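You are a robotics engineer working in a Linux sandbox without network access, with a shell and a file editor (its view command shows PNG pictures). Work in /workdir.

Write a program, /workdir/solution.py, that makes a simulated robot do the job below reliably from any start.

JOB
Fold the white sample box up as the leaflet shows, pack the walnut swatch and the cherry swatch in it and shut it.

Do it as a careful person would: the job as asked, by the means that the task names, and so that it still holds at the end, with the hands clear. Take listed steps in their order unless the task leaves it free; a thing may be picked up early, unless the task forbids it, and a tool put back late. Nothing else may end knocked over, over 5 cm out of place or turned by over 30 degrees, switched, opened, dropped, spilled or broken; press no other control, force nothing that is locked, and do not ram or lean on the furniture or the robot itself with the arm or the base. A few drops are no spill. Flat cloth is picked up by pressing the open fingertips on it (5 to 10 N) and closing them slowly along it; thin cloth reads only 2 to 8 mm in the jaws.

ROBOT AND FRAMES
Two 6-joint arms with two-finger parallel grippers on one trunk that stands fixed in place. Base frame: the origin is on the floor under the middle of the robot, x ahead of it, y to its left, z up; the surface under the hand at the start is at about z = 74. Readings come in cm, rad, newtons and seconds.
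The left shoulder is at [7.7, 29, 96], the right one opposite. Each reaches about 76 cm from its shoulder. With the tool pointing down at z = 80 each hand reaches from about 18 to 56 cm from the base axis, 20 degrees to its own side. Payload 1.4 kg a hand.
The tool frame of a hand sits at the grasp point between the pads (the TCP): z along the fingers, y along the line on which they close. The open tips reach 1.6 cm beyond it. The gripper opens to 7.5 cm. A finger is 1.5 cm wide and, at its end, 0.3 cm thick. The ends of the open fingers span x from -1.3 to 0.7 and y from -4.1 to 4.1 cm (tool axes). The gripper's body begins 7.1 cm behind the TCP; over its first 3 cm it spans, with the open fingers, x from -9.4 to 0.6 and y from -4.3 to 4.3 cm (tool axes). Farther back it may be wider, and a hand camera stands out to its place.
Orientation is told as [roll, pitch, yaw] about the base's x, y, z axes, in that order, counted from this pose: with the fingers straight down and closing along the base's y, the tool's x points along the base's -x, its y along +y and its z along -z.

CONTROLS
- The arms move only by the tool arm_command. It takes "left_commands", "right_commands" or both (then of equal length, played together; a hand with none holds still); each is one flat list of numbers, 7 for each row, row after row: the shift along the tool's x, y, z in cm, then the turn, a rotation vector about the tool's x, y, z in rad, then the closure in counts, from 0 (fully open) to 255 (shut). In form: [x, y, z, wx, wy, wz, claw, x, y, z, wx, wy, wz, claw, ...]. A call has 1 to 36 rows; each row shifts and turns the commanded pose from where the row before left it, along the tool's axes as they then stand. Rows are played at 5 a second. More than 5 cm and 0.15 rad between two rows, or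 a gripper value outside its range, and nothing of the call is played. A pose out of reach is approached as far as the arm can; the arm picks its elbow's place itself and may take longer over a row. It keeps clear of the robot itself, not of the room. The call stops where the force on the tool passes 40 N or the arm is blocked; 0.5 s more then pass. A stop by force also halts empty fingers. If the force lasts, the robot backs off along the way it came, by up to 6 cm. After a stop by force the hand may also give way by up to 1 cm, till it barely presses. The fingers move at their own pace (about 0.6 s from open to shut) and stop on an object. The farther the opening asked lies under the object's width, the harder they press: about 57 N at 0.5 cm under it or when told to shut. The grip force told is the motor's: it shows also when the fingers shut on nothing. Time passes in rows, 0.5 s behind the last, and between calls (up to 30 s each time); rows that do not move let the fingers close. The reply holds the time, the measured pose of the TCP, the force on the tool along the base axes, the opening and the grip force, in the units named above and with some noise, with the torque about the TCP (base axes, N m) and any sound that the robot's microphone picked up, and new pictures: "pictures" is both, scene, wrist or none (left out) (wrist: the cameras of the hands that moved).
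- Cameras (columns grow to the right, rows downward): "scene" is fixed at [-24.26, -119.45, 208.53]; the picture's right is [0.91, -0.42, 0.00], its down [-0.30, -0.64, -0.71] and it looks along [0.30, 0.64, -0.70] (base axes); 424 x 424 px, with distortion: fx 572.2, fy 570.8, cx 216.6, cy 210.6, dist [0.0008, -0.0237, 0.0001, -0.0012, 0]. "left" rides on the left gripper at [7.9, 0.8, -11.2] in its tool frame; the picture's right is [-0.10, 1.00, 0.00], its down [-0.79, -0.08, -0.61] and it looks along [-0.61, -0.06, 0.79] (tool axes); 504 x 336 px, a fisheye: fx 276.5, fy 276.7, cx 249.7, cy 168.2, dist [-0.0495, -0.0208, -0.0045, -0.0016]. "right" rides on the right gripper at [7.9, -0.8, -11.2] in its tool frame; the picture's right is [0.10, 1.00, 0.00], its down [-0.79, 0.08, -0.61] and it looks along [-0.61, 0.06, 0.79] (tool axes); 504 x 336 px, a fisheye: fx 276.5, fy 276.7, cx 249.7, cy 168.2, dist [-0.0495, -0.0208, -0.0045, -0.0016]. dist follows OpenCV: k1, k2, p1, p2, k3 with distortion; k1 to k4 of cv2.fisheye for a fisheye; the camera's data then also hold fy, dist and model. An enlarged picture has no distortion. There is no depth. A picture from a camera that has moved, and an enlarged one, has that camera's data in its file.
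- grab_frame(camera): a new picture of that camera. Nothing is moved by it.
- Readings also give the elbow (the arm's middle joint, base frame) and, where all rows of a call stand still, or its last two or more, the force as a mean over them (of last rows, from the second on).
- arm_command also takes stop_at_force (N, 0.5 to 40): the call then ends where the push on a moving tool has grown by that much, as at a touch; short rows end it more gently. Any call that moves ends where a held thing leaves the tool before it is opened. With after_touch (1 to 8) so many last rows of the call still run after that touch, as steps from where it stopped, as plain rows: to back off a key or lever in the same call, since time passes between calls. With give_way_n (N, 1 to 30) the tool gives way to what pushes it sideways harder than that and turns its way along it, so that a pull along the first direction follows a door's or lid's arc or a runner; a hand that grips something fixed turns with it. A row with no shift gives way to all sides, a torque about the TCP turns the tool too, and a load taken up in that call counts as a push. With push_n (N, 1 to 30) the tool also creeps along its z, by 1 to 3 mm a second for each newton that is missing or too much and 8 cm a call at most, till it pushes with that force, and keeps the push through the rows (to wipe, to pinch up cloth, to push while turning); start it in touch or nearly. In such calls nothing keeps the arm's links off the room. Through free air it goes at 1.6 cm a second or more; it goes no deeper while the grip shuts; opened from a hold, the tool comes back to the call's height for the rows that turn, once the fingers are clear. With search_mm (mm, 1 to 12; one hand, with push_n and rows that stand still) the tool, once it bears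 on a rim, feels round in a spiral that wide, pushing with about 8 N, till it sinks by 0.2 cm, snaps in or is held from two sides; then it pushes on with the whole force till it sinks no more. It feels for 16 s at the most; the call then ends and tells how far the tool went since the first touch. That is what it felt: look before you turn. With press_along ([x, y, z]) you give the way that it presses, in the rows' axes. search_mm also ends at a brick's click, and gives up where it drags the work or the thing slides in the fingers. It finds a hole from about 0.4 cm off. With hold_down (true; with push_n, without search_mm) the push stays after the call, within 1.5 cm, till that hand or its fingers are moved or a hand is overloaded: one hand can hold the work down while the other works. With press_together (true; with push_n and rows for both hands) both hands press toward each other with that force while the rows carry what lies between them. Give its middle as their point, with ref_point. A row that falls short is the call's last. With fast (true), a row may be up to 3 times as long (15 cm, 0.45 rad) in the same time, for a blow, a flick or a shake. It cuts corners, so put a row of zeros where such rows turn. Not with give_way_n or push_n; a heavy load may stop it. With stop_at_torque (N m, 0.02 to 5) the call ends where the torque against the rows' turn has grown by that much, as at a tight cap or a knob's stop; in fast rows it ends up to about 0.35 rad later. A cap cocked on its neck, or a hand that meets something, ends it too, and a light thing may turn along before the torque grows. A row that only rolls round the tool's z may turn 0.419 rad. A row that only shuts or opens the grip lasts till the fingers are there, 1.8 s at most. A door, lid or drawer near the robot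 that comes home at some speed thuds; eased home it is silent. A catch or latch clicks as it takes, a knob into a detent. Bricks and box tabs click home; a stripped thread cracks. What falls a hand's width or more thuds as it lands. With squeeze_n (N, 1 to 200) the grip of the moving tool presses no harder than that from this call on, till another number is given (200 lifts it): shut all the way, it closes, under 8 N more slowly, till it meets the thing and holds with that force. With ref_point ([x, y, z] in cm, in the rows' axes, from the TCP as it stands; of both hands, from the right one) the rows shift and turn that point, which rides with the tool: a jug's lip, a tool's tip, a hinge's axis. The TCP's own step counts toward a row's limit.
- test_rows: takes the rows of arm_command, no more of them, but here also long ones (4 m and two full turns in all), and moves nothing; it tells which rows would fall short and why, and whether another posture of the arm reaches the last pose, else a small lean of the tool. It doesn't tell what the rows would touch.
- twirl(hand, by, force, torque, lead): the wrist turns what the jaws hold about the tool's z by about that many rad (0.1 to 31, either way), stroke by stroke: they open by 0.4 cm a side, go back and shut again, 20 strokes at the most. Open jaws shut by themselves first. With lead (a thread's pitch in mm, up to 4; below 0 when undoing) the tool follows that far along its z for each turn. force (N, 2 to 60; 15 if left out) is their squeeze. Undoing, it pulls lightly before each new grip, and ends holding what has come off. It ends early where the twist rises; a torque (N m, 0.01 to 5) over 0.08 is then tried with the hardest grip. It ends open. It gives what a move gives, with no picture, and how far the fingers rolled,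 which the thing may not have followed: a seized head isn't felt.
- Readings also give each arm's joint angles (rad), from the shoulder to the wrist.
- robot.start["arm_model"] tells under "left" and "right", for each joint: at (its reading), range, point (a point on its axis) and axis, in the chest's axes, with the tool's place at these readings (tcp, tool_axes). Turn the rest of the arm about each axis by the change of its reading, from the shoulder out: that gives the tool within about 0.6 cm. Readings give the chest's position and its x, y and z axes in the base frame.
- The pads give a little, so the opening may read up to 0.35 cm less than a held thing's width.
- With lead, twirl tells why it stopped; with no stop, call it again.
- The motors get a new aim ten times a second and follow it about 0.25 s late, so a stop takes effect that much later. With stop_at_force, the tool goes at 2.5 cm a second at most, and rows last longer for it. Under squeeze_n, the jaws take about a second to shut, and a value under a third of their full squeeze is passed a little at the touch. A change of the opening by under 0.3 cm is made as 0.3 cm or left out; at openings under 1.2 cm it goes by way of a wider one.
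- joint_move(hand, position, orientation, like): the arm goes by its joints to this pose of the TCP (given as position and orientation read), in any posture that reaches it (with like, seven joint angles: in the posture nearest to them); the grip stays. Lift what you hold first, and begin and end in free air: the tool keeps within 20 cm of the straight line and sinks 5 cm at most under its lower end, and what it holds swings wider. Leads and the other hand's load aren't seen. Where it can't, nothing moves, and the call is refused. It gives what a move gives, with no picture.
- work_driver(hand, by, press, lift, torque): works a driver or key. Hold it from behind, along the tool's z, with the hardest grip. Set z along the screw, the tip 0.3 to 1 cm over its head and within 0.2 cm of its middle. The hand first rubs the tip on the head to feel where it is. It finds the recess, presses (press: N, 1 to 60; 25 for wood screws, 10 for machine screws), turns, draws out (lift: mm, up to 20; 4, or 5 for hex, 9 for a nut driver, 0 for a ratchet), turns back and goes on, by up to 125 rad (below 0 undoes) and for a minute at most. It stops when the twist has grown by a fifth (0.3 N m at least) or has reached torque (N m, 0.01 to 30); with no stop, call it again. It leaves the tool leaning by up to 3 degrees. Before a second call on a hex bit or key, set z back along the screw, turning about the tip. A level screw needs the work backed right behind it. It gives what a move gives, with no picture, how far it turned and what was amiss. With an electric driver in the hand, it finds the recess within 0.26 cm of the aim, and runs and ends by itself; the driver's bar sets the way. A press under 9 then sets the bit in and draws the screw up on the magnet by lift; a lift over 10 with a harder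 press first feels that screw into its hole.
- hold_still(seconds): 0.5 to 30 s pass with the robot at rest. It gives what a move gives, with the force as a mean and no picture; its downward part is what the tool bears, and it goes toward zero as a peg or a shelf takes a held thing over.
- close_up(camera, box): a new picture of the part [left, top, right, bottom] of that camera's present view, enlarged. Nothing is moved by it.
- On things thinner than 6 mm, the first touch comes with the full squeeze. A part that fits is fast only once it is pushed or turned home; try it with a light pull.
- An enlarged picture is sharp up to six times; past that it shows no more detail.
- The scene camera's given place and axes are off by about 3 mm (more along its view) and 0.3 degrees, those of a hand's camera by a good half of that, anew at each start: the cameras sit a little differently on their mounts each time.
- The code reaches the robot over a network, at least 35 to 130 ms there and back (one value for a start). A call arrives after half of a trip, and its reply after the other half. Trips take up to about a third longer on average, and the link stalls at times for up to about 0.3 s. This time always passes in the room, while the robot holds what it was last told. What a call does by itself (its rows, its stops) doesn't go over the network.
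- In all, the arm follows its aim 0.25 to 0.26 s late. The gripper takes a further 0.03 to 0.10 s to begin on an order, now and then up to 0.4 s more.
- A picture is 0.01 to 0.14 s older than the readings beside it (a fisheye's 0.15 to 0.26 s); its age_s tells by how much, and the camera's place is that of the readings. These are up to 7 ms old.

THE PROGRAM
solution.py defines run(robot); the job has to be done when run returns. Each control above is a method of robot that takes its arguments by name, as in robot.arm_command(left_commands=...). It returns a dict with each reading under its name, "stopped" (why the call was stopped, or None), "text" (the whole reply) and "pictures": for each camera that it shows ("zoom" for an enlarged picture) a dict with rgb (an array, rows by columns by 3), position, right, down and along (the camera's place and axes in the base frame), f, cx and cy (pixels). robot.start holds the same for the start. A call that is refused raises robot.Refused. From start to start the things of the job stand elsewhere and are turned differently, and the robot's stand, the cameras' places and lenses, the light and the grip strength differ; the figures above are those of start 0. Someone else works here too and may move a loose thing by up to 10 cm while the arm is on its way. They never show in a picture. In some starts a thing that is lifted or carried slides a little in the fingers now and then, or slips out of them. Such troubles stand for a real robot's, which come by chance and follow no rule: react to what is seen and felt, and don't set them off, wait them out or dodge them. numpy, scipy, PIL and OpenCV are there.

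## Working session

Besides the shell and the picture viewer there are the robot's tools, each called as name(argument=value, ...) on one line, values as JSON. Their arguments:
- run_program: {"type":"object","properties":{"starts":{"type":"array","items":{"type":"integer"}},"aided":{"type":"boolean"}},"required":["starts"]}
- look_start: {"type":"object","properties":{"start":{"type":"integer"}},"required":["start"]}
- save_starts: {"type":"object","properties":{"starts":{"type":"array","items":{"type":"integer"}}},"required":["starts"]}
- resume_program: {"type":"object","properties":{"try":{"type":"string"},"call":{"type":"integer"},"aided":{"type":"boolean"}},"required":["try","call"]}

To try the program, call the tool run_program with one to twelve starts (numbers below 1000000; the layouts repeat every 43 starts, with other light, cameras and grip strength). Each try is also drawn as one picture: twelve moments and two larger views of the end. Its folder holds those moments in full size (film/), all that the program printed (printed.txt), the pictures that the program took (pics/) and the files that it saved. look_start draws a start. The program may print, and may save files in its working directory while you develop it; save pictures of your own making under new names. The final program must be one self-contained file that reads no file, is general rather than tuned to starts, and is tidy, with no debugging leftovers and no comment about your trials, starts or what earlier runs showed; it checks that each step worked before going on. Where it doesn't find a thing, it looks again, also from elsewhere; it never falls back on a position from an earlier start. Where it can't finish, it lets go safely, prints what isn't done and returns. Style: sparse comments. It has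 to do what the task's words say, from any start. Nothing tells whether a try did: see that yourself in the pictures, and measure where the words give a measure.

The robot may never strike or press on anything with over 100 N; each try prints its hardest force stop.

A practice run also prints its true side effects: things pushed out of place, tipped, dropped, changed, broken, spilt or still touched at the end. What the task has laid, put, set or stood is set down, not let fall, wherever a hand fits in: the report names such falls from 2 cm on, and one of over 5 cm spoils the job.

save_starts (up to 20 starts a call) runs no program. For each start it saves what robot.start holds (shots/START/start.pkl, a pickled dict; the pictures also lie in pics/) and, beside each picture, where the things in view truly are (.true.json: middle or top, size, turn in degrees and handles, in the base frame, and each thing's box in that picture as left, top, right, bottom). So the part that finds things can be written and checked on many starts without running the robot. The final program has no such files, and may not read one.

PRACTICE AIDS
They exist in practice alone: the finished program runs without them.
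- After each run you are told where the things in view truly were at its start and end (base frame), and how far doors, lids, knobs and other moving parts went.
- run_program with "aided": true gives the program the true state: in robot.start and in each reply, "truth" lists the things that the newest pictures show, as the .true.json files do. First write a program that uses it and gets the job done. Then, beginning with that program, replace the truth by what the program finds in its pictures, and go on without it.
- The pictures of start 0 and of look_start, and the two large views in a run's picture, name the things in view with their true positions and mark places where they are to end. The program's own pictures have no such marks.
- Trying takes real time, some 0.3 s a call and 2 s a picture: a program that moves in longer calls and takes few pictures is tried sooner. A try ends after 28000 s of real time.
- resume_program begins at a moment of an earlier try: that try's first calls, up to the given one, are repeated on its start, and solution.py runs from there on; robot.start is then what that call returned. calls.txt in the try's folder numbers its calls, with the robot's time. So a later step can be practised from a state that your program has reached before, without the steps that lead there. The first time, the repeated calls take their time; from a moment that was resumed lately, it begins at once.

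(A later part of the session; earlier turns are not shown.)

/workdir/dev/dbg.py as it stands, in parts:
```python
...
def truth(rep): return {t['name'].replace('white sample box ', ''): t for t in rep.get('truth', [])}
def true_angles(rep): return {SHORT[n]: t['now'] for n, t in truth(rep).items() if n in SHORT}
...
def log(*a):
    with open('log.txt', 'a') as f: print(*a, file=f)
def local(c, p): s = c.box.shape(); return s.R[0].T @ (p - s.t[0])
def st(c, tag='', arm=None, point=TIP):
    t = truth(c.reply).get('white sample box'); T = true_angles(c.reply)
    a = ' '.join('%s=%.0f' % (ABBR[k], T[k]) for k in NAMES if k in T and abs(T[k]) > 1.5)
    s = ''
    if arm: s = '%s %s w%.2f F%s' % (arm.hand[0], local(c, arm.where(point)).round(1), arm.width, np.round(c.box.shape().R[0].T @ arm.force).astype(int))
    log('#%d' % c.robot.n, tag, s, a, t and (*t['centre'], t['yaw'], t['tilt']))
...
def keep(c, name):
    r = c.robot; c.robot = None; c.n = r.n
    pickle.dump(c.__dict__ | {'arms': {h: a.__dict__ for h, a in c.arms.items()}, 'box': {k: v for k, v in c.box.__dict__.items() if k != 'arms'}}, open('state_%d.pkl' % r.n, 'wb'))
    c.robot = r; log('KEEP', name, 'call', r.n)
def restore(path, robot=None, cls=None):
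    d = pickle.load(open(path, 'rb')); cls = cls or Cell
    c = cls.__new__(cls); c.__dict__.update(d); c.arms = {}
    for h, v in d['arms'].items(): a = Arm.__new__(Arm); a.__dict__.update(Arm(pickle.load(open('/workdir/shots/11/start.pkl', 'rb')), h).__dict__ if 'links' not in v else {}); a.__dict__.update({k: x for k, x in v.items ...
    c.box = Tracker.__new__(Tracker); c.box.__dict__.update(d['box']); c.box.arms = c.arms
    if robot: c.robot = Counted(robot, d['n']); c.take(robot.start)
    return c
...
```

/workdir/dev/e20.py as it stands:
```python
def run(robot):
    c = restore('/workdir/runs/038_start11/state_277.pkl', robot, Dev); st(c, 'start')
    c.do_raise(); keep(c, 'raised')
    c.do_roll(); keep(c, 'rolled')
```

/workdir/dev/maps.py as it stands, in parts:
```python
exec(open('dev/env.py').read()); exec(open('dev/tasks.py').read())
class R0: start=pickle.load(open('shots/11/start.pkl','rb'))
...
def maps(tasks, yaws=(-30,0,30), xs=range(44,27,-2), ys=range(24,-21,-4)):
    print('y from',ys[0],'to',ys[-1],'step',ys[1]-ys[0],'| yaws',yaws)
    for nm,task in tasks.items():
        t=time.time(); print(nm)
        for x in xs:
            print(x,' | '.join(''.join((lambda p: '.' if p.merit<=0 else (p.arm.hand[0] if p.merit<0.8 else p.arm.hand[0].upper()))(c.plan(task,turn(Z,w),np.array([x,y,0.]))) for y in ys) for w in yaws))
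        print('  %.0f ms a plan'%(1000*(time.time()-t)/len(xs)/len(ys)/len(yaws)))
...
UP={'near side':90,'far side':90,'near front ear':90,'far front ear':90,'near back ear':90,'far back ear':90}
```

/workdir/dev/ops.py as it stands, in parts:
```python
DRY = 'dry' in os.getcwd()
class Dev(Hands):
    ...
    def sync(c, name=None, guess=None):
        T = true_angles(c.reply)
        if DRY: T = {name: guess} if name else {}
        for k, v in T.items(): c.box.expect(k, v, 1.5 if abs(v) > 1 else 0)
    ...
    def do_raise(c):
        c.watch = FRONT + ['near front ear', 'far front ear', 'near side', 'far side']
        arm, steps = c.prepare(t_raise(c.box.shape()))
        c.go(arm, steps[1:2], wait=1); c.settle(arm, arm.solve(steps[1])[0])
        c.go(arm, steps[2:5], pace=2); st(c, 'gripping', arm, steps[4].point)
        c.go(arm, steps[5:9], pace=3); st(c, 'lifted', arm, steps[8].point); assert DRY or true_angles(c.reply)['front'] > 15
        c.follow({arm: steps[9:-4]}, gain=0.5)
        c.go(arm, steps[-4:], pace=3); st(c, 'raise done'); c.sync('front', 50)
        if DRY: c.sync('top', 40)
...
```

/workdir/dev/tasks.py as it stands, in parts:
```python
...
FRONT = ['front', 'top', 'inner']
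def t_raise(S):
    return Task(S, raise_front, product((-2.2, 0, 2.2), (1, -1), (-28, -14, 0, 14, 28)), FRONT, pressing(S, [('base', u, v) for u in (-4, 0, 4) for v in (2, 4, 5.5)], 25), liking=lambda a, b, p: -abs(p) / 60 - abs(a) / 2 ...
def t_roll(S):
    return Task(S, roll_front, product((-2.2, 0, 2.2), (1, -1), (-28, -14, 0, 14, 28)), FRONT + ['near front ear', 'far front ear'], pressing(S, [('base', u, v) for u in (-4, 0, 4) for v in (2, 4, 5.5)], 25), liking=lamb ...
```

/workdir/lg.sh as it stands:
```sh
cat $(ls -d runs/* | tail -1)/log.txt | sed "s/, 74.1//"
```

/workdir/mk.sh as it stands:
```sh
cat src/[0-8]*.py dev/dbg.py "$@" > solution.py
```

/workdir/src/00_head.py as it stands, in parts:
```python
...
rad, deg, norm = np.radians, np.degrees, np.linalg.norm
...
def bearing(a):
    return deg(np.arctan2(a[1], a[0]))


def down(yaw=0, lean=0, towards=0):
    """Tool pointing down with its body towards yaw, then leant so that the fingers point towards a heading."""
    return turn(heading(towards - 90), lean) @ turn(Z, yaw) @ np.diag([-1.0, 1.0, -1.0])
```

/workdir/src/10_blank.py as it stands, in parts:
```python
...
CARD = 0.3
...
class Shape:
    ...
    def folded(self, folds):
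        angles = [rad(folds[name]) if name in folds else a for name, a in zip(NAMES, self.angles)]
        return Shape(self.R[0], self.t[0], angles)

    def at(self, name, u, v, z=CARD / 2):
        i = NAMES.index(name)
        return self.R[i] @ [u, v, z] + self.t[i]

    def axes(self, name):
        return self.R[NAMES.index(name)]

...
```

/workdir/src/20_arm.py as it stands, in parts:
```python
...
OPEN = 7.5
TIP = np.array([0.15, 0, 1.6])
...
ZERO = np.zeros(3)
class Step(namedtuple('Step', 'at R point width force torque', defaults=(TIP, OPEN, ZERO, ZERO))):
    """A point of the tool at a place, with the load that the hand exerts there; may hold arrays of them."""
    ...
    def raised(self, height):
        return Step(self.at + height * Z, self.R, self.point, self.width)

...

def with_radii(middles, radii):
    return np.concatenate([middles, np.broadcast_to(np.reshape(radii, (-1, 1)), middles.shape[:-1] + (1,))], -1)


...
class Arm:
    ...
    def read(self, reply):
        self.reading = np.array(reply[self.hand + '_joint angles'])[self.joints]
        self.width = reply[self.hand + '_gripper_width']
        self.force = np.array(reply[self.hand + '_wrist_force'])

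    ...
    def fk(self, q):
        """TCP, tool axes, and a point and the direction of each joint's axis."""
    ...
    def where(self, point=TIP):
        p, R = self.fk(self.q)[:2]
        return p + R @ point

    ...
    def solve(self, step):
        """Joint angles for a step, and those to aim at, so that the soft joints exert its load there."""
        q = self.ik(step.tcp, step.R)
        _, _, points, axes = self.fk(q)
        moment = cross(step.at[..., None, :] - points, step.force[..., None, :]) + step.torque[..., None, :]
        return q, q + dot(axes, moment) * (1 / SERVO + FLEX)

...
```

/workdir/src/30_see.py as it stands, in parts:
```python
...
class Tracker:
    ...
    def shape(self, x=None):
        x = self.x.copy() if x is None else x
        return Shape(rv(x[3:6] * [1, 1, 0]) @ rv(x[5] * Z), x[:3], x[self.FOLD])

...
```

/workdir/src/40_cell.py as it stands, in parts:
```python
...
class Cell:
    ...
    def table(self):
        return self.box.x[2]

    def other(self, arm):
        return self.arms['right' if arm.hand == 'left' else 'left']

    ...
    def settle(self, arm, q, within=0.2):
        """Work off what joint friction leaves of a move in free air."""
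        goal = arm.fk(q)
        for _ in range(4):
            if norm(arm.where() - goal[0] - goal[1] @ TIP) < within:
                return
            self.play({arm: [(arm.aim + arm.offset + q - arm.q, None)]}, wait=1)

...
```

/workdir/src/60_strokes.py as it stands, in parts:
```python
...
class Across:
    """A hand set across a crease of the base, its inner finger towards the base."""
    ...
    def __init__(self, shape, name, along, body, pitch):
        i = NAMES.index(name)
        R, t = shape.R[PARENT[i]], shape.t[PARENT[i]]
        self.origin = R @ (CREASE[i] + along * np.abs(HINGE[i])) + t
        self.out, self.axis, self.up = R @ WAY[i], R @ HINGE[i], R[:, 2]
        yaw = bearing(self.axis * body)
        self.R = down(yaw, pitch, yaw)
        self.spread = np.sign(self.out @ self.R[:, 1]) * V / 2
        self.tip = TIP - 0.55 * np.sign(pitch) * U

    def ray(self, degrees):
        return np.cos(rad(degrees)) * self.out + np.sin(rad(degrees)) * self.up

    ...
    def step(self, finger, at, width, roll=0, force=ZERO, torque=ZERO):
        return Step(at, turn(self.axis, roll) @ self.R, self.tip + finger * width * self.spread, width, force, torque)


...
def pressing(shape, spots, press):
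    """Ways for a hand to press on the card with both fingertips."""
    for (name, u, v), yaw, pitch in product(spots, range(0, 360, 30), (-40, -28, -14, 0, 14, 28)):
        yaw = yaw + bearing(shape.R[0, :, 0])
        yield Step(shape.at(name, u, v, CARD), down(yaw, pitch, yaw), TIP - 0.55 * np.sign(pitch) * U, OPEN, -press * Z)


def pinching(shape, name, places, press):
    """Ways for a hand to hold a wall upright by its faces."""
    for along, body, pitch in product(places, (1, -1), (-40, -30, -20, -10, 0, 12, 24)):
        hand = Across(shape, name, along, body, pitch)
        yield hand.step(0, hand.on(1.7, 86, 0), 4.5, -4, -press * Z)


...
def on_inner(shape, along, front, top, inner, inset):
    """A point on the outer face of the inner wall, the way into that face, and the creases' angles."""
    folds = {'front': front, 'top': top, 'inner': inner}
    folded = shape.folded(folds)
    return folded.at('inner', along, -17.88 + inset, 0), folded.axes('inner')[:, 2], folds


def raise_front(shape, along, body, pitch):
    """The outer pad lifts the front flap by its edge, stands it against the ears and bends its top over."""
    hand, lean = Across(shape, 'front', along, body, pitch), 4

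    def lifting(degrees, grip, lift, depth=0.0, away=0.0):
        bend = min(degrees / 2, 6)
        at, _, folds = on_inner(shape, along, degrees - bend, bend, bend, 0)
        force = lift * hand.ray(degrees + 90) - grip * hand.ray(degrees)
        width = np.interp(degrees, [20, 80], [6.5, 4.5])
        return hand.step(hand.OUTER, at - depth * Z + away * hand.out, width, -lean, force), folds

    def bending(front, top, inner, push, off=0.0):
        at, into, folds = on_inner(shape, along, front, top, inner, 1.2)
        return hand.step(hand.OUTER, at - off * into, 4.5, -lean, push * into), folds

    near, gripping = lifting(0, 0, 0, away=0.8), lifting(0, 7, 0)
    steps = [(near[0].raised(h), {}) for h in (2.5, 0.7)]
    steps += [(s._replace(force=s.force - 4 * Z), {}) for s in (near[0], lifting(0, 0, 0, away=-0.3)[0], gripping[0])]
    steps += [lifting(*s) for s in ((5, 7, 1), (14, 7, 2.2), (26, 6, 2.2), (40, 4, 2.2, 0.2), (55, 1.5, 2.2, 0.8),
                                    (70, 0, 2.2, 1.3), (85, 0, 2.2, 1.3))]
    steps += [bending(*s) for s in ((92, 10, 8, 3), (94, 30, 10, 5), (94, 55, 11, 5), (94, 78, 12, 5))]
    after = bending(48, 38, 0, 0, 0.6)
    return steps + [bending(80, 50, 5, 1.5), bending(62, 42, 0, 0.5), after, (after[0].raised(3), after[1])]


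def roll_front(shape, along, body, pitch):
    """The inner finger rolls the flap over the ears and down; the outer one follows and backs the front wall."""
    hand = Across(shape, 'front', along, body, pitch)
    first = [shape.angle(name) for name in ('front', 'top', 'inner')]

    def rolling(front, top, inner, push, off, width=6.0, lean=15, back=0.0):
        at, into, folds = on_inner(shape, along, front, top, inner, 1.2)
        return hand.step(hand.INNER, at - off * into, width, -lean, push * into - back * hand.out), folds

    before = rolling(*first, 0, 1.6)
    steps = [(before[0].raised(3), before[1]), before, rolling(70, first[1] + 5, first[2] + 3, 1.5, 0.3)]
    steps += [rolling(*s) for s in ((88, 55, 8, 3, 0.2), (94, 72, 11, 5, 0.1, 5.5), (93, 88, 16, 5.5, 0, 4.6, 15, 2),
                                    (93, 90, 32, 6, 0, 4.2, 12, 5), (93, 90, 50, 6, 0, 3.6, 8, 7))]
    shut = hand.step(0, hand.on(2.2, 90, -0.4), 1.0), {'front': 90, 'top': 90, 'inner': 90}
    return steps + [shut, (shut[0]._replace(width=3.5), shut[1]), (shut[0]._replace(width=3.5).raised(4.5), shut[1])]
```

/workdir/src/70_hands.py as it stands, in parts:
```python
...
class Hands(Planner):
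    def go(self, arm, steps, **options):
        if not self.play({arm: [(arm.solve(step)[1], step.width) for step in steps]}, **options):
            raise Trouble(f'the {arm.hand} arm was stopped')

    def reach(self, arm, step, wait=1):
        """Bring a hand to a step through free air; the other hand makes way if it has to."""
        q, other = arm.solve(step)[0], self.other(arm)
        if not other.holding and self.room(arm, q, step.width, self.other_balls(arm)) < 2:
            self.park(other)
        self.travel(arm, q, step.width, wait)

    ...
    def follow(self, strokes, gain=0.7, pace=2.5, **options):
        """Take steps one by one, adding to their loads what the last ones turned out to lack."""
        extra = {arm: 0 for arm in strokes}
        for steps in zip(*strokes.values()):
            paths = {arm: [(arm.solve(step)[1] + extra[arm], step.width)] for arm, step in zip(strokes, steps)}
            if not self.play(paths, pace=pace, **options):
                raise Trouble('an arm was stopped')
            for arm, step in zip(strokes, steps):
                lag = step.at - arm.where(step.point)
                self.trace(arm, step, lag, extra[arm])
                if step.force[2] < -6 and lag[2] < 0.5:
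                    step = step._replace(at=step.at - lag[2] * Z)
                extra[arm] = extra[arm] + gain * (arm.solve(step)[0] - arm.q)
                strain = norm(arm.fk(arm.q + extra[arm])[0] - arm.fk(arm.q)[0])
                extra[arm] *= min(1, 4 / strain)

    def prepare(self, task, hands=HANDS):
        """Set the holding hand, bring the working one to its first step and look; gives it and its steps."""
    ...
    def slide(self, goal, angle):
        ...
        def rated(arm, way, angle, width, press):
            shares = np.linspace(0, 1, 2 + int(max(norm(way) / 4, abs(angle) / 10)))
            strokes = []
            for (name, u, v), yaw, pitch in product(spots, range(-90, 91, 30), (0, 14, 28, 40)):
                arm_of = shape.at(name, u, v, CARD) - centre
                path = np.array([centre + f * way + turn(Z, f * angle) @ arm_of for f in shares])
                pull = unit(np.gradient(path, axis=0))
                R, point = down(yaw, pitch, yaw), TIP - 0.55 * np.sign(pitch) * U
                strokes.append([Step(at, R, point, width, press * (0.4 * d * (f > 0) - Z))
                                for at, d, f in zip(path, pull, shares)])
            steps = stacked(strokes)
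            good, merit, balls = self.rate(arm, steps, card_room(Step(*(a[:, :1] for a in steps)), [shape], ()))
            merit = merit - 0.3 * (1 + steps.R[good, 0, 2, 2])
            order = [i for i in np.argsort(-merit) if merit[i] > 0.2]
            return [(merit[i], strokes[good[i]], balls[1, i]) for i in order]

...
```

```bash
cd /workdir && python3 - <<'E'
s=open('src/60_strokes.py').read()
s=s.replace("""    hand, lean = Across(shape, 'front', along, body, pitch), 4
""","""    hand = Across(shape, 'front', along, body, pitch)
""").replace("""        width = np.interp(degrees, [20, 80], [6.5, 4.5])
""","""        width, lean = np.interp(degrees, [20, 80], [6.5, 4.5]), np.interp(degrees, [45, 85], [4, 10])
""").replace("hand.step(hand.OUTER, at - off * into, 4.5, -lean, push * into), folds","hand.step(hand.OUTER, at - off * into, 4.5, -np.interp(top, [0, 50], [10, 22]), push * into), folds")
s=s.replace('''def pinching(''','''def leaning(shape, spots, press, away):
    """Ways for a hand to press on the card with shut fingers while it leans out of the other one's way."""
    for (name, u, v), yaw, lean, aside in product(spots, range(0, 360, 45), (20, 35), (-35, 0, 35)):
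        R = down(yaw + bearing(shape.R[0, :, 0]), lean, bearing(-away) + aside)
        yield Step(shape.at(name, u, v, CARD), R, TIP - 0.55 * np.sign(R[2, 0]) * U, 0.0, -press * Z)


def pinching(''')
open('src/60_strokes.py','w').write(s)
s=open('dev/tasks.py').read()
s=s.replace("pressing(S, [('base', u, v) for u in (-4, 0, 4) for v in (2, 4, 5.5)], 25)","leaning(S, [('base', 0, v) for v in (3, 5.5)], 25, S.R[0, :, 1])")
open('dev/tasks.py','w').write(s)
E
python3 - <<'E'
exec(open('dev/maps.py').read())
S=S0.folded(UP)
print(down(0,28,0)[2,0])
maps({'raise':t_raise(S),'roll':t_roll(S.folded({'front':52,'top':42,'inner':2}))},yaws=(-30,0,30),xs=range(44,29,-3),ys=range(24,-21,-5))
E
sh mk.sh dev/tasks.py dev/ops.py dev/e20.py; python3 - 038_start11/state_277.pkl < dev/dry.py; grep plan /tmp/dry/log.txt
```

```text
-0.4694715627858908
y from 24 to -16 step -5 | yaws (-30, 0, 30)
raise
44 .rRRRr... | rRrrrr... | .rrrrrr..
41 .RRRRrr.. | RRrrrrr.. | rrrrrrr..
38 .RRRRrr.. | RRRrrrr.. | rrrrrrrr.
35 rRRRRrrr. | RRRrrrr.. | rrrrrrrr.
32 RRRRRrrr. | rrrrrrrr. | r........
  69 ms a plan
roll
44 ..RRRR... | .RRRRr... | .rrrrrr..
41 ..RRRRr.. | .RRRRrr.. | RRrrrrr..
38 .RRRRRr.. | rRRRRrrr. | Rrrrrrrr.
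35 .RRRRRRr. | RRRRRrrr. | rrrrrrrr.
32 rRRRRRRrr | rRRRRrrr. | rr.......
  23 ms a plan
13
lines;
  plan right (0, -1, 0) merit 0.77 (array([-0.,  5.,  0.]), 42, 14) look 0.00 [39.01  5.64] -1.5Traceback (most recent call last):
  File "<stdin>", line 35, in <module>
  File "/workdir/solution.py", line 1219, in run
    c.do_raise(); keep(c, 'raised')
                  ~~~~^^^^^^^^^^^^^
  File "/workdir/solution.py", line 1104, in keep
    pickle.dump(c.__dict__ | {'arms': {h: a.__dict__ for h, a in c.arms.items()}, 'box': {k: v for k, v in c.box.__dict__.items() if k != 'arms'}}, open('state_%d.pkl' % r.n, 'wb'))
    ~~~~~~~~~~~^^^^^^^^^^^^^^^^^^^^^^^^^^^^^^^^^^^^^^^^^^^^^^^^^^^^^^^^^^^^^^^^^^^^^^^^^^^^^^^^^^^^^^^^^^^^^^^^^^^^^^^^^^^^^^^^^^^^^^^^^^^^^^^^^^^^^^^^^^^^^^^^^^^^^^^^^^^^^^^^^^^^^^
_pickle.PicklingError: Can't pickle <class '<run_path>.Step'>: import of module '<run_path>' failed
```

```bash
cd /workdir && python3 - <<'E'
s=open('src/60_strokes.py').read()
s=s.replace("self.tip = TIP - 0.55 * np.sign(pitch) * U","self.tip = lowest(self.R)")
s=s.replace("""        yield Step(shape.at(name, u, v, CARD), down(yaw, pitch, yaw), TIP - 0.55 * np.sign(pitch) * U, OPEN, -press * Z)""","""        R = down(yaw, pitch, yaw)
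        yield Step(shape.at(name, u, v, CARD), R, lowest(R), OPEN, -press * Z)""")
s=s.replace("R, TIP - 0.55 * np.sign(R[2, 0]) * U, 0.0,","R, lowest(R), 0.0,")
open('src/60_strokes.py','w').write(s)
s=open('src/70_hands.py').read()
s=s.replace("R, point = down(yaw, pitch, yaw), TIP - 0.55 * np.sign(pitch) * U","R = down(yaw, pitch, yaw)").replace("Step(at, R, point, width, press *","Step(at, R, lowest(R), width, press *")
open('src/70_hands.py','w').write(s)
s=open('src/20_arm.py').read()
s=s.replace('''def with_radii(''','''def lowest(R):
    """The corner of the fingertip that meets the table first."""
    return TIP - 0.55 * np.clip(R[2, 0] * 10, -1, 1) * U


def with_radii(''')
open('src/20_arm.py','w').write(s)
s=open('dev/dbg.py').read()
s=s.replace("{h: a.__dict__ for h, a in c.arms.items()}","{h: a.__dict__ | {'holding': a.holding and tuple(a.holding)} for h, a in c.arms.items()}")
s=s.replace("c.arms[h] = a\n","c.arms[h] = a; a.holding = a.holding and Step(*a.holding)\n")
open('dev/dbg.py','w').write(s)
E
sh mk.sh dev/tasks.py dev/ops.py dev/e20.py; python3 - 038_start11/state_277.pkl < dev/dry.py; grep plan /tmp/dry/log.txt
```

```text
25
lines;
  plan right (0, -1, 0) merit 0.77 (array([-0.,  5.,  0.]), 42, 14) look 0.00 [39.01  5.64] -1.5
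  plan right (0, -1, 0) merit 1.50 (array([-0.,  5.,  0.]), -41, -24) look 0.00 [39.01  5.64] -1.5
```

resume_program(try="038_start11", call=277, aided=true)

```text
start 11: the program crashed; ended at 441 s after 11 calls; force stops 0; side effects: sample box is still touched; picture: runs/039_start11/film.png
truly, at the start (base frame, cm): white sample box middle [41.9, 12.7, 74.1], turned -3.0 degrees; walnut swatch middle [37.3, -25.7, 74.8], turned -38.0 degrees; white sample box inside top [41.9, 12.9, 74.3], turned -3.0 degrees; cherry swatch middle [58.8, -20.7, 74.8], turned 63.0 degrees; white sample box left side middle [29.9, 13.2, 74.1], turned to 0.0 degrees (shut 90.0, open 0.0); white sample box left front ear middle [29.5, 2.5, 74.1], turned to -0.0 degrees (shut 90.0, open 0.0); white sample box left back ear middle [30.4, 23.7, 74.1], turned to 0.0 degrees (shut 90.0, open 0.0); white sample box front wall middle [41.5, 2.2, 74.1], turned to -0.0 degrees (shut 90.0, open 0.0); white sample box back wall middle [42.4, 23.2, 74.1], turned to -0.0 degrees (shut 90.0, open 0.0); white sample box wall top middle [41.3, -0.5, 74.1], turned to -0.0 degrees (shut 90.0, open 0.0); white sample box inner wall middle [41.2, -3.2, 74.1], turned to 0.0 degrees (shut 90.0, open 0.0); white sample box left lid wing middle [31.9, 34.0, 74.1], turned to 0.0 degrees (shut 90.0, open 0.0); white sample box right side middle [53.9, 12.1, 74.1], turned to 0.0 degrees (shut 90.0, open 0.0); white sample box lid middle [42.8, 33.2, 74.1], turned to 0.0 degrees (shut 90.0, open 0.0); white sample box right front ear middle [53.4, 1.4, 74.1], turned to -0.0 degrees (shut 90.0, open 0.0); white sample box right back ear middle [54.4, 22.6, 74.1], turned to 0.0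 degrees (shut 90.0, open 0.0)
truly, at the end (base frame, cm): white sample box middle [39.2, 6.2, 74.1], turned -1.0 degrees; walnut swatch middle [37.3, -25.7, 74.8], turned -38.0 degrees; white sample box inside top [39.2, 6.4, 74.3], turned -1.0 degrees; cherry swatch middle [58.8, -20.7, 74.8], turned 63.0 degrees; white sample box back wall middle [39.5, 16.7, 74.2], turned to 0.3 degrees (shut 90.0, open 0.0); white sample box left back ear middle [32.4, 14.3, 76.5], turned to 89.0 degrees (shut 90.0, open 0.0); white sample box front wall middle [39.0, -4.3, 74.2], turned to 0.4 degrees (shut 90.0, open 0.0); white sample box wall top middle [38.9, -7.0, 74.2], turned to -0.2 degrees (shut 90.0, open 0.0); white sample box right back ear middle [46.7, 13.8, 76.7], turned to 91.0 degrees (shut 90.0, open 0.0); white sample box right front ear middle [46.0, -1.8, 76.8], turned to 90.1 degrees (shut 90.0, open 0.0); white sample box inner wall middle [38.8, -9.6, 74.2], turned to -0.1 degrees (shut 90.0, open 0.0); white sample box left front ear middle [32.3, -1.4, 76.5], turned to 91.1 degrees (shut 90.0, open 0.0); white sample box left side middle [29.6, 6.5, 76.5], turned to 89.7 degrees (shut 90.0, open 0.0); white sample box right side middle [49.1, 6.0, 76.5], turned to 84.2 degrees (shut 90.0, open 0.0); white sample box lid middle [39.8, 26.7, 74.2], turned to -0.3 degrees (shut 90.0, open 0.0); white sample box left lid wing middle [28.8, 27.3, 74.2], turned to 0.2 degrees (shut 90.0, open 0.0)
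truly, parts that move: white sample box left side turns from 90 (shut) to 0 (open) degrees: 0 at the start, 0 to 92 on the way, 89.7 at the end; white sample box left front ear turns from 90 (shut) to 0 (open) degrees: -0 at the start, -39.6 to 172 on the way, 91.1 at the end; white sample box left back ear turns from 90 (shut) to 0 (open) degrees: 0 at the start, -38.7 to 172 on the way, 89 at the end; white sample box front wall turns from 90 (shut) to 0 (open) degrees: -0 at the start, -0 to 0.8 on the way, 0.4 at the end; white sample box back wall turns from 90 (shut) to 0 (open) degrees: -0 at the start, -0.8 to 1.2 on the way, 0.3 at the end; white sample box wall top turns from 90 (shut) to 0 (open) degrees: -0 at the start, -0.2 to 0.1 on the way, -0.2 at the end; white sample box inner wall turns from 90 (shut) to 0 (open) degrees: 0 at the start, -0.1 to 0.3 on the way, -0.1 at the end; white sample box left lid wing turns from 90 (shut) to 0 (open) degrees: 0 at the start, 0 to 0.3 on the way, 0.2 at the end
Traceback (most recent call last):
  File "solution.py", line 1225, in run
    c.do_raise(); keep(c, 'raised')
    ~~~~~~~~~~^^
  File "solution.py", line 1211, in do_raise
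    c.go(arm, steps[5:9], pace=3); st(c, 'lifted', arm, steps[8].point); assert DRY or true_angles(c.reply)['front'] > 15
                                                                                ^^^^^^^^^^^^^^^^^^^^^^^^^^^^^^^^^^^^^^^^^
AssertionError
```

```bash
cd /workdir && sh lg.sh
```

```text
#277 start  FS=84 FFE=90 FBE=91 NS=90 NFE=91 NBE=89 (39.2, 6.2, -1.0, 0)
  plan right (0, -1, 0) merit 0.77 (array([0., 5., 0.]), 42, 14) look 0.84 [38.89  5.66] -1.7
#287 gripping r [  0.1 -17.6   0. ] w6.59 F[-1 -7  2] FS=84 FFE=90 FBE=91 NS=90 NFE=91 NBE=89 (39.2, 6.2, -1.0, 0)
#288 lifted r [  0.1 -13.2   5.5] w5.86 F[ 0  0 -1] FS=84 FFE=90 FBE=91 NS=90 NFE=91 NBE=89 (39.2, 6.2, -1.0, 0)
```

```bash
cd /workdir && cat > dev/e21.py <<'E'
def run(robot):
    c = restore('/workdir/runs/038_start11/state_277.pkl', robot, Dev); st(c, 'start')
    arm, steps = c.prepare(t_raise(c.box.shape())); S = c.box.shape(); B = S.R[0]; v = B[:, 1]; u = B[:, 0]
    def lift():
        T = true_angles(c.reply); return rad(T['front']) * 9.72 + rad(T['top']) * 5.02 + rad(T['inner']) * 4.34
    def trial(tag, mk, N, press, hs=(0, 0.2, 0.4, 0.7, 1.1, 1.6, 2.2)):
        at = S.at('base', 0, -17.88, 0)
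        first = mk(at - 0.8 * v, ZERO)
        c.reach(arm, first.raised(2.5), wait=0); c.go(arm, [first.raised(0.7)], wait=1); c.settle(arm, arm.solve(first.raised(0.7))[0])
        c.go(arm, [mk(at - 0.8 * v, -press * Z), mk(at + 0.3 * v, 2 * v - press * Z), mk(at, N * v - press * Z)], pace=2, wait=1)
        p0 = arm.where(first.point); l0 = lift(); R = arm.fk(arm.q)[1]
        log(tag, 'N', N, 'press', press, local(c, p0), 'lean %.1f' % deg(np.arcsin(R[:, 2] @ v)), 'F', np.round(B.T @ arm.force))
        out = []
        for h in hs:
            c.go(arm, [mk(at + h * Z + h * h / 19 * v, N * v + min(h, 2.2) * Z)], pace=2)
            p = arm.where(first.point) - p0
            out.append('%.2f/%.2f(%.1f)' % (p[2], lift() - l0, p @ v))
            if p[2] - lift() + l0 > 0.6 and not DRY: break
        log('    tip/edge', *out)
        c.go(arm, [mk(at + 2 * Z + 0.2 * v, ZERO), mk(at - 1 * v + 2.5 * Z, ZERO)], pace=3); st(c, 'after')
    hand = Across(S, 'front', 0, -1, 0)
    def pad(lean, w): return lambda at, F: hand.step(hand.OUTER, at, w, -lean, F)
    def edge(lean, w): return lambda at, F: Step(at, down(bearing(-v), lean, bearing(v)), TIP + 0.55 * U, w, F)
    for tag, mk, N, press in (('pad4', pad(4, 7.5), 7, 8), ('pad8', pad(8, 7.5), 7, 8), ('pad4', pad(4, 7.5), 4, 6), ('edge0', edge(0, 3), 6, 8), ('edge-5', edge(-5, 3), 6, 8), ('edge5', edge(5, 3), 6, 8)):
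        trial(tag, mk, N, press)
        if true_angles(c.reply)['front'] > 3: break
E
sh mk.sh dev/tasks.py dev/ops.py dev/e21.py; python3 - 038_start11/state_277.pkl < dev/dry.py; grep -v after /tmp/dry/log.txt | head
```

```text
21
lines;
#277 start  FS=84 FFE=90 FBE=91 NS=90 NFE=91 NBE=89 (39.2, 6.2, 74.1, -1.0, 0)
  plan right (0, -1, 0) merit 0.77 (array([-0.,  5.,  0.]), 42, 14) look 0.00 [39.01  5.64] -1.5
pad4 N 7 press 8 [  0.65 -13.32  -1.28] lean 13.0 F [-0. -0. -0.]
    tip/edge 1.84/0.00(0.3) 2.08/0.00(0.3) 2.33/0.00(0.3) 2.69/0.00(0.3) 3.18/0.00(0.3) 3.80/0.00(0.4) 4.53/0.00(0.5)
pad8 N 7 press 8 [  0.51 -13.67  -1.09] lean 16.2 F [-0. -0. -0.]
    tip/edge 1.84/0.00(0.5) 2.09/0.00(0.5) 2.33/0.00(0.5) 2.70/0.00(0.6) 3.19/0.00(0.6) 3.80/0.00(0.7) 4.55/0.00(0.8)
pad4 N 4 press 6 [  0.34 -15.32  -1.13] lean 9.1 F [-0. -0. -0.]
    tip/edge 1.36/0.00(0.2) 1.61/0.00(0.2) 1.85/0.00(0.2) 2.22/0.00(0.2) 2.71/0.00(0.3) 3.32/0.00(0.4) 4.06/0.00(0.5)
edge0 N 6 press 8 [ -0.9  -15.8   -0.75] lean 3.7 F [-0. -0. -0.]
    tip/edge 2.08/0.00(1.5) 2.33/0.00(1.6) 2.58/0.00(1.6) 2.96/0.00(1.7) 3.48/0.00(1.8) 4.12/0.00(1.9) 4.90/0.00(2.2)
```

resume_program(try="038_start11", call=277, aided=true)

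```text
start 11: the program ran to its end; ended at 519 s after 86 calls; force stops 0; side effects: sample box is still touched; picture: runs/040_start11/film.png
truly, at the start (base frame, cm): white sample box middle [41.9, 12.7, 74.1], turned -3.0 degrees; walnut swatch middle [37.3, -25.7, 74.8], turned -38.0 degrees; white sample box inside top [41.9, 12.9, 74.3], turned -3.0 degrees; cherry swatch middle [58.8, -20.7, 74.8], turned 63.0 degrees; white sample box left side middle [29.9, 13.2, 74.1], turned to 0.0 degrees (shut 90.0, open 0.0); white sample box left front ear middle [29.5, 2.5, 74.1], turned to -0.0 degrees (shut 90.0, open 0.0); white sample box left back ear middle [30.4, 23.7, 74.1], turned to 0.0 degrees (shut 90.0, open 0.0); white sample box front wall middle [41.5, 2.2, 74.1], turned to -0.0 degrees (shut 90.0, open 0.0); white sample box back wall middle [42.4, 23.2, 74.1], turned to -0.0 degrees (shut 90.0, open 0.0); white sample box wall top middle [41.3, -0.5, 74.1], turned to -0.0 degrees (shut 90.0, open 0.0); white sample box inner wall middle [41.2, -3.2, 74.1], turned to 0.0 degrees (shut 90.0, open 0.0); white sample box left lid wing middle [31.9, 34.0, 74.1], turned to 0.0 degrees (shut 90.0, open 0.0); white sample box right side middle [53.9, 12.1, 74.1], turned to 0.0 degrees (shut 90.0, open 0.0); white sample box lid middle [42.8, 33.2, 74.1], turned to 0.0 degrees (shut 90.0, open 0.0); white sample box right front ear middle [53.4, 1.4, 74.1], turned to -0.0 degrees (shut 90.0, open 0.0); white sample box right back ear middle [54.4, 22.6, 74.1], turned to 0.0 degrees (shut 90.0, open 0.0)
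truly, at the end (base frame, cm): white sample box middle [39.3, 6.3, 74.1], turned -1.0 degrees; walnut swatch middle [37.3, -25.7, 74.8], turned -38.0 degrees; white sample box inside top [39.3, 6.5, 74.3], turned -1.0 degrees; cherry swatch middle [58.8, -20.7, 74.8], turned 63.0 degrees; white sample box back wall middle [39.5, 16.8, 74.2], turned to 0.3 degrees (shut 90.0, open 0.0); white sample box inner wall middle [38.9, -9.5, 74.2], turned to 0.6 degrees (shut 90.0, open 0.0); white sample box left back ear middle [32.4, 14.3, 76.5], turned to 88.9 degrees (shut 90.0, open 0.0); white sample box wall top middle [39.0, -6.9, 74.2], turned to 0.5 degrees (shut 90.0, open 0.0); white sample box right back ear middle [46.7, 13.9, 76.7], turned to 91.0 degrees (shut 90.0, open 0.0); white sample box front wall middle [39.0, -4.2, 74.2], turned to 0.3 degrees (shut 90.0, open 0.0); white sample box left side middle [29.6, 6.5, 76.5], turned to 89.6 degrees (shut 90.0, open 0.0); white sample box right side middle [49.1, 6.1, 76.5], turned to 84.1 degrees (shut 90.0, open 0.0); white sample box right front ear middle [46.1, -1.7, 76.8], turned to 90.0 degrees (shut 90.0, open 0.0); white sample box left front ear middle [32.3, -1.3, 76.5], turned to 91.0 degrees (shut 90.0, open 0.0); white sample box lid middle [39.7, 26.8, 74.2], turned to -0.3 degrees (shut 90.0, open 0.0); white sample box left lid wing middle [28.7, 27.4, 74.2], turned to 0.2 degrees (shut 90.0, open 0.0)
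truly, parts that move: white sample box left side turns from 90 (shut) to 0 (open) degrees: 0 at the start, 0 to 89.7 on the way, 89.6 at the end; white sample box left front ear turns from 90 (shut) to 0 (open) degrees: -0 at the start, -0 to 91.1 on the way, 91 at the end; white sample box left back ear turns from 90 (shut) to 0 (open) degrees: 0 at the start, 0 to 89 on the way, 88.9 at the end; white sample box front wall turns from 90 (shut) to 0 (open) degrees: -0 at the start, -0 to 8.5 on the way, 0.3 at the end; white sample box back wall turns from 90 (shut) to 0 (open) degrees: -0 at the start, -0 to 0.3 on the way, 0.3 at the end; white sample box wall top turns from 90 (shut) to 0 (open) degrees: -0 at the start, -0.2 to 5.7 on the way, 0.5 at the end; white sample box inner wall turns from 90 (shut) to 0 (open) degrees: 0 at the start, 0 to 5 on the way, 0.6 at the end; white sample box left lid wing turns from 90 (shut) to 0 (open) degrees: 0 at the start, 0 to 0.2 on the way, 0.2 at the end
```

```bash
cd /workdir && sh lg.sh | cut -c1-200
```

```text
#277 start  FS=84 FFE=90 FBE=91 NS=90 NFE=91 NBE=89 (39.2, 6.2, -1.0, 0)
  plan right (0, -1, 0) merit 0.77 (array([0., 5., 0.]), 42, 14) look 0.77 [38.9  5.7] -1.7
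pad4 N 7 press 8 [  0.09 -17.74   0.03] lean 4.2 F [ 1. -7.  5.]
    tip/edge 0.00/0.08(-0.1) 0.13/0.19(-0.1) 0.22/0.25(-0.1) 0.20/0.25(-0.1) 0.58/0.59(-0.1) 1.17/1.24(-0.0) 1.97/2.00(0.1)
#298 after  FS=84 FFE=90 FBE=91 NS=90 NFE=91 NBE=89 (39.2, 6.2, -1.0, 0)
pad8 N 7 press 8 [ -0.1  -17.76  -0.02] lean 8.4 F [-1. -8.  5.]
    tip/edge 0.03/0.00(0.0) 0.03/0.00(0.0) 0.03/0.00(0.0) 0.09/0.10(0.0) 0.52/0.54(0.0) 1.19/1.19(0.1) 2.02/2.04(0.2)
#313 after  FS=84 FFE=90 FBE=91 NS=90 NFE=91 NBE=89 (39.2, 6.2, -1.0, 0)
pad4 N 4 press 6 [  0.21 -18.17  -0.05] lean 3.9 F [-1. -4.  5.]
    tip/edge 0.17/0.19(0.4) 0.23/0.19(0.5) 0.22/0.19(0.5) 0.20/0.20(0.4) 0.54/0.53(0.5) 1.18/1.18(0.5) 1.97/1.92(0.7)
#326 after  FS=84 FFE=90 FBE=91 NS=90 NFE=91 NBE=89 (39.2, 6.3, -1.0, 0)
edge0 N 6 press 8 [ -0.63 -17.72  -0.16] lean -0.3 F [-1. -5.  6.]
    tip/edge 0.10/0.10(-0.0) 0.14/0.12(-0.1) 0.18/0.15(-0.1) 0.19/0.17(-0.1) 0.68/0.66(-0.0) 1.39/1.35(0.0) 2.16/2.12(0.2)
#338 after  FS=84 FFE=90 FBE=91 NS=90 NFE=91 NBE=89 (39.2, 6.3, -1.0, 0)
edge-5 N 6 press 8 [ -0.57 -17.73  -0.11] lean -5.2 F [-2. -6.  4.]
    tip/edge 0.01/0.00(-0.1) 0.03/0.03(-0.1) 0.17/0.10(-0.0) 0.32/0.33(-0.1) 0.87/0.82(-0.0) 1.47/1.44(0.1) 2.06/2.04(0.2)
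#352 after  FS=84 FFE=90 FBE=91 NS=90 NFE=91 NBE=89 (39.3, 6.3, -1.0, 0)
edge5 N 6 press 8 [ -0.37 -19.11  -0.11] lean 2.7 F [-1. -9. 10.]
    tip/edge 0.30/-0.02(1.4) 0.37/-0.01(1.4) 0.40/-0.01(1.5) 1.63/-0.02(4.2)
#363 after  FS=84 FFE=90 FBE=91 NS=90 NFE=91 NBE=89 (39.3, 6.3, -1.0, 0)
```

```bash
cd /workdir
python3 - <<'E'
s=open('src/60_strokes.py').read()
a=s.index("    near, gripping = lifting"); b=s.index("    steps += [bending(*s)")
s=s[:a]+"""    near, gripping = lifting(0, 0, 0, away=0.7)[0], lifting(0, 7, 0)[0]
    steps = [(near.raised(h), {}) for h in (2.5, 0.7)]
    steps += [(s._replace(force=s.force - press * Z), {}) for s, press in ((near, 4), (gripping, 4), (gripping, 9))]
    steps += [lifting(*s) for s in ((0, 7, 0), (3, 7, 0.6), (7, 7, 1.2), (13, 7, 2), (21, 6.5, 2.2), (30, 5.5, 2.2),
                                    (41, 4, 2.2, 0.2), (55, 1.5, 2.2, 0.8), (70, 0, 2.2, 1.3), (85, 0, 2.2, 1.3))]
"""+s[b:]
open('src/60_strokes.py','w').write(s)
s=open('dev/ops.py').read()
s=s.replace("""        c.go(arm, steps[5:9], pace=3); st(c, 'lifted', arm, steps[8].point); assert DRY or true_angles(c.reply)['front'] > 15
        c.follow({arm: steps[9:-4]}, gain=0.5)""","""        c.follow({arm: steps[5:11]}, gain=0.0, pace=2); assert DRY or true_angles(c.reply)['front'] > 15
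        c.follow({arm: steps[11:-4]}, gain=0.5)""").replace("c.go(arm, steps[2:5], pace=2); st(c, 'gripping'","c.go(arm, steps[2:5], pace=2, wait=1); st(c, 'gripping'")
open('dev/ops.py','w').write(s)
s=open('src/70_hands.py').read()
s=s.replace("extra[arm] *= min(1, 4 / strain)","extra[arm] *= 4 / max(strain, 4)")
open('src/70_hands.py','w').write(s)
E
sh mk.sh dev/tasks.py dev/ops.py dev/e20.py; python3 - 038_start11/state_277.pkl < dev/dry.py; grep plan /tmp/dry/log.txt
```

```text
31
lines;
  plan right (0, -1, 0) merit 0.77 (array([-0.,  5.,  0.]), 42, 14) look 0.00 [39.01  5.64] -1.5
  plan right (0, -1, 0) merit 1.50 (array([-0.,  5.,  0.]), -41, -24) look 0.00 [39.01  5.64] -1.5
```

resume_program(try="038_start11", call=277, aided=true)

```text
start 11: the program crashed; ended at 446 s after 17 calls; force stops 0; side effects: sample box is still touched; picture: runs/041_start11/film.png
truly, at the start (base frame, cm): white sample box middle [41.9, 12.7, 74.1], turned -3.0 degrees; walnut swatch middle [37.3, -25.7, 74.8], turned -38.0 degrees; white sample box inside top [41.9, 12.9, 74.3], turned -3.0 degrees; cherry swatch middle [58.8, -20.7, 74.8], turned 63.0 degrees; white sample box left side middle [29.9, 13.2, 74.1], turned to 0.0 degrees (shut 90.0, open 0.0); white sample box left front ear middle [29.5, 2.5, 74.1], turned to -0.0 degrees (shut 90.0, open 0.0); white sample box left back ear middle [30.4, 23.7, 74.1], turned to 0.0 degrees (shut 90.0, open 0.0); white sample box front wall middle [41.5, 2.2, 74.1], turned to -0.0 degrees (shut 90.0, open 0.0); white sample box back wall middle [42.4, 23.2, 74.1], turned to -0.0 degrees (shut 90.0, open 0.0); white sample box wall top middle [41.3, -0.5, 74.1], turned to -0.0 degrees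 (shut 90.0, open 0.0); white sample box inner wall middle [41.2, -3.2, 74.1], turned to 0.0 degrees (shut 90.0, open 0.0); white sample box left lid wing middle [31.9, 34.0, 74.1], turned to 0.0 degrees (shut 90.0, open 0.0); white sample box right side middle [53.9, 12.1, 74.1], turned to 0.0 degrees (shut 90.0, open 0.0); white sample box lid middle [42.8, 33.2, 74.1], turned to 0.0 degrees (shut 90.0, open 0.0); white sample box right front ear middle [53.4, 1.4, 74.1], turned to -0.0 degrees (shut 90.0, open 0.0); white sample box right back ear middle [54.4, 22.6, 74.1], turned to 0.0 degrees (shut 90.0, open 0.0)
truly, at the end (base frame, cm): white sample box middle [39.2, 6.2, 74.1], turned -1.0 degrees; walnut swatch middle [37.3, -25.7, 74.8], turned -38.0 degrees; white sample box inside top [39.2, 6.4, 74.3], turned -1.0 degrees; cherry swatch middle [58.8, -20.7, 74.8], turned 63.0 degrees; white sample box back wall middle [39.5, 16.7, 74.1], turned to 0.2 degrees (shut 90.0, open 0.0); white sample box wall top middle [38.9, -7.0, 74.2], turned to -0.2 degrees (shut 90.0, open 0.0); white sample box front wall middle [39.0, -4.3, 74.2], turned to 0.5 degrees (shut 90.0, open 0.0); white sample box inner wall middle [38.8, -9.6, 74.2], turned to -0.1 degrees (shut 90.0, open 0.0); white sample box left back ear middle [32.4, 14.3, 76.5], turned to 89.0 degrees (shut 90.0, open 0.0); white sample box right back ear middle [46.7, 13.8, 76.7], turned to 91.0 degrees (shut 90.0, open 0.0); white sample box right front ear middle [46.0, -1.8, 76.8], turned to 90.1 degrees (shut 90.0, open 0.0); white sample box left front ear middle [32.3, -1.4, 76.5], turned to 91.1 degrees (shut 90.0, open 0.0); white sample box left side middle [29.6, 6.5, 76.5], turned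 to 89.7 degrees (shut 90.0, open 0.0); white sample box right side middle [49.1, 6.0, 76.5], turned to 84.2 degrees (shut 90.0, open 0.0); white sample box lid middle [39.8, 26.7, 74.2], turned to -0.2 degrees (shut 90.0, open 0.0); white sample box left lid wing middle [28.8, 27.3, 74.2], turned to 0.2 degrees (shut 90.0, open 0.0)
truly, parts that move: white sample box left side turns from 90 (shut) to 0 (open) degrees: 0 at the start, 0 to 89.7 on the way, 89.7 at the end; white sample box left front ear turns from 90 (shut) to 0 (open) degrees: -0 at the start, -0 to 91.1 on the way, 91.1 at the end; white sample box left back ear turns from 90 (shut) to 0 (open) degrees: 0 at the start, 0 to 89 on the way, 89 at the end; white sample box front wall turns from 90 (shut) to 0 (open) degrees: -0 at the start, -0 to 9.5 on the way, 0.5 at the end; white sample box back wall turns from 90 (shut) to 0 (open) degrees: -0 at the start, -0 to 0.2 on the way, 0.2 at the end; white sample box wall top turns from 90 (shut) to 0 (open) degrees: -0 at the start, -0.2 to 7.4 on the way, -0.2 at the end; white sample box inner wall turns from 90 (shut) to 0 (open) degrees: 0 at the start, -0.1 to 6.5 on the way, -0.1 at the end; white sample box left lid wing turns from 90 (shut) to 0 (open) degrees: 0 at the start, 0 to 0.2 on the way, 0.2 at the end
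Traceback (most recent call last):
  File "solution.py", line 1225, in run
    c.do_raise(); keep(c, 'raised')
    ~~~~~~~~~~^^
  File "solution.py", line 1211, in do_raise
    c.follow({arm: steps[5:11]}, gain=0.0, pace=2); assert DRY or true_angles(c.reply)['front'] > 15
                                                           ^^^^^^^^^^^^^^^^^^^^^^^^^^^^^^^^^^^^^^^^^
AssertionError
```

```bash
cd /workdir && sh lg.sh | cut -c1-200
```

```text
#277 start  FS=84 FFE=90 FBE=91 NS=90 NFE=91 NBE=89 (39.2, 6.2, -1.0, 0)
  plan right (0, -1, 0) merit 0.77 (array([0., 5., 0.]), 42, 14) look 0.82 [38.94  5.65] -1.8
#288 gripping r [  0.2 -17.6   0. ] w6.59 F[ 0 -8  7] FS=84 FFE=90 FBE=91 NS=90 NFE=91 NBE=89 (39.2, 6.2, -1.0, 0)
    r at [  0.3 -17.7   0. ] lag [-0.3 -0.2 -0. ] F [-0.  6.  1.] ff [-0.  7.  0.] w6.6 front=0 top=-0 inner=0 NFE=91 FFE=90 NS=90 FS=84 (39.2, 6.2, -1.0)
    r at [  0.3 -17.7   0.1] lag [-0.3 -0.2  0.4] F [-0.  6.  3.] ff [-0.  7.  0.] w6.6 front=1 top=-0 inner=0 NFE=91 FFE=90 NS=90 FS=84 (39.2, 6.2, -1.0)
    r at [  0.2 -17.7   0.4] lag [-0.2 -0.1  0.8] F [-0.  6.  4.] ff [0. 7. 0.] w6.6 front=2 top=0 inner=0 NFE=91 FFE=90 NS=90 FS=84 (39.2, 6.2, -1.0)
    r at [  0.2 -17.5   1.6] lag [-0.2 -0.2  0.5] F [-0.  7.  3.] ff [-0.  7.  0.] w6.6 front=6 top=4 inner=4 NFE=91 FFE=90 NS=90 FS=84 (39.2, 6.2, -1.0)
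    r at [  0.2 -17.2   2.8] lag [-0.2 -0.1  0.7] F [-0.  6.  4.] ff [-0.  7. -0.] w6.6 front=10 top=7 inner=6 NFE=91 FFE=90 NS=90 FS=84 (39.2, 6.2, -1.0)
    r at [  0.1 -16.1   4.1] lag [-0.1 -0.6  0.8] F [-0.  5.  3.] ff [ 0.  6. -1.] w6.2 front=0 top=-0 inner=-0 NFE=91 FFE=90 NS=90 FS=84 (39.2, 6.2, -1.0)
```

```bash
cd /workdir && cat > dev/e22.py <<'E'
def run(robot):
    c = restore('/workdir/runs/038_start11/state_277.pkl', robot, Dev); st(c, 'start')
    arm, steps = c.prepare(t_raise(c.box.shape())); S = c.box.shape(); B = S.R[0]; v = B[:, 1]; u = B[:, 0]
    o = c.other(arm); c.go(o, [o.holding._replace(force=o.holding.force - 5 * v)], pace=2)
    hand = Across(S, 'front', 0, -1, 0)
    def trial(tag, mk, N, degs):
        def step(d, N, press=0, away=0):
            bend = min(d / 2.2, 9); at = on_inner(S, 0, d - 0.97 * bend, bend, bend, 0)[0]
            return mk(at - away * v, min(d / 6, 3) * hand.ray(d + 90) - N * hand.ray(d) + (min(d, 2) - press) * Z, d)
        first = step(0, 0, 0, 0.7)
        c.reach(arm, first.raised(2.5), wait=0); c.go(arm, [first.raised(0.7)], wait=1); c.settle(arm, arm.solve(first.raised(0.7))[0])
        c.go(arm, [step(0, 0, 4, 0.7), step(0, N, 4), step(0, N, 9)], pace=2, wait=1)
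        def rel():
            T = true_angles(c.reply); F = S.folded({k: T[k] for k in FRONT})
            return F.axes('inner').T @ (arm.where(first.point) - F.at('inner', 0, -17.88, 0)), [T[k] for k in FRONT]
        r0 = rel()[0]; log(tag, N, r0)
        for d in degs:
            c.go(arm, [step(d, N)], pace=2); r, T = rel()
            log('   %d slip %.2f in %.2f' % (d, (r - r0)[2], (r - r0)[1]), np.round(T), 'tip', local(c, arm.where(first.point)).round(1), 'F', np.round(B.T @ arm.force), truth(c.reply)['white sample box']['centre'])
            if (r - r0)[2] > 0.6 and not DRY: break
        c.go(arm, [step(d, 0, 0, 0.3), step(15, 0, 0, 1.5)], pace=3, wait=2); st(c, 'after')
    def pad(lean, w): return lambda at, F, d: hand.step(hand.OUTER, at, w, -lean, F)
    for tag, mk, N in (('pad4', pad(4, 7.5), 11), ('pad4', pad(4, 7.5), 13)):
        trial(tag, mk, N, (0, 3, 6, 9, 12, 15, 18, 21, 24, 27, 30, 34, 38, 42))
        if true_angles(c.reply)['front'] > 3: break
    c.sync(); keep(c, 'pried')
E
sh mk.sh dev/tasks.py dev/ops.py dev/e22.py; python3 - 038_start11/state_277.pkl < dev/dry.py
```

```text
36
lines;
```

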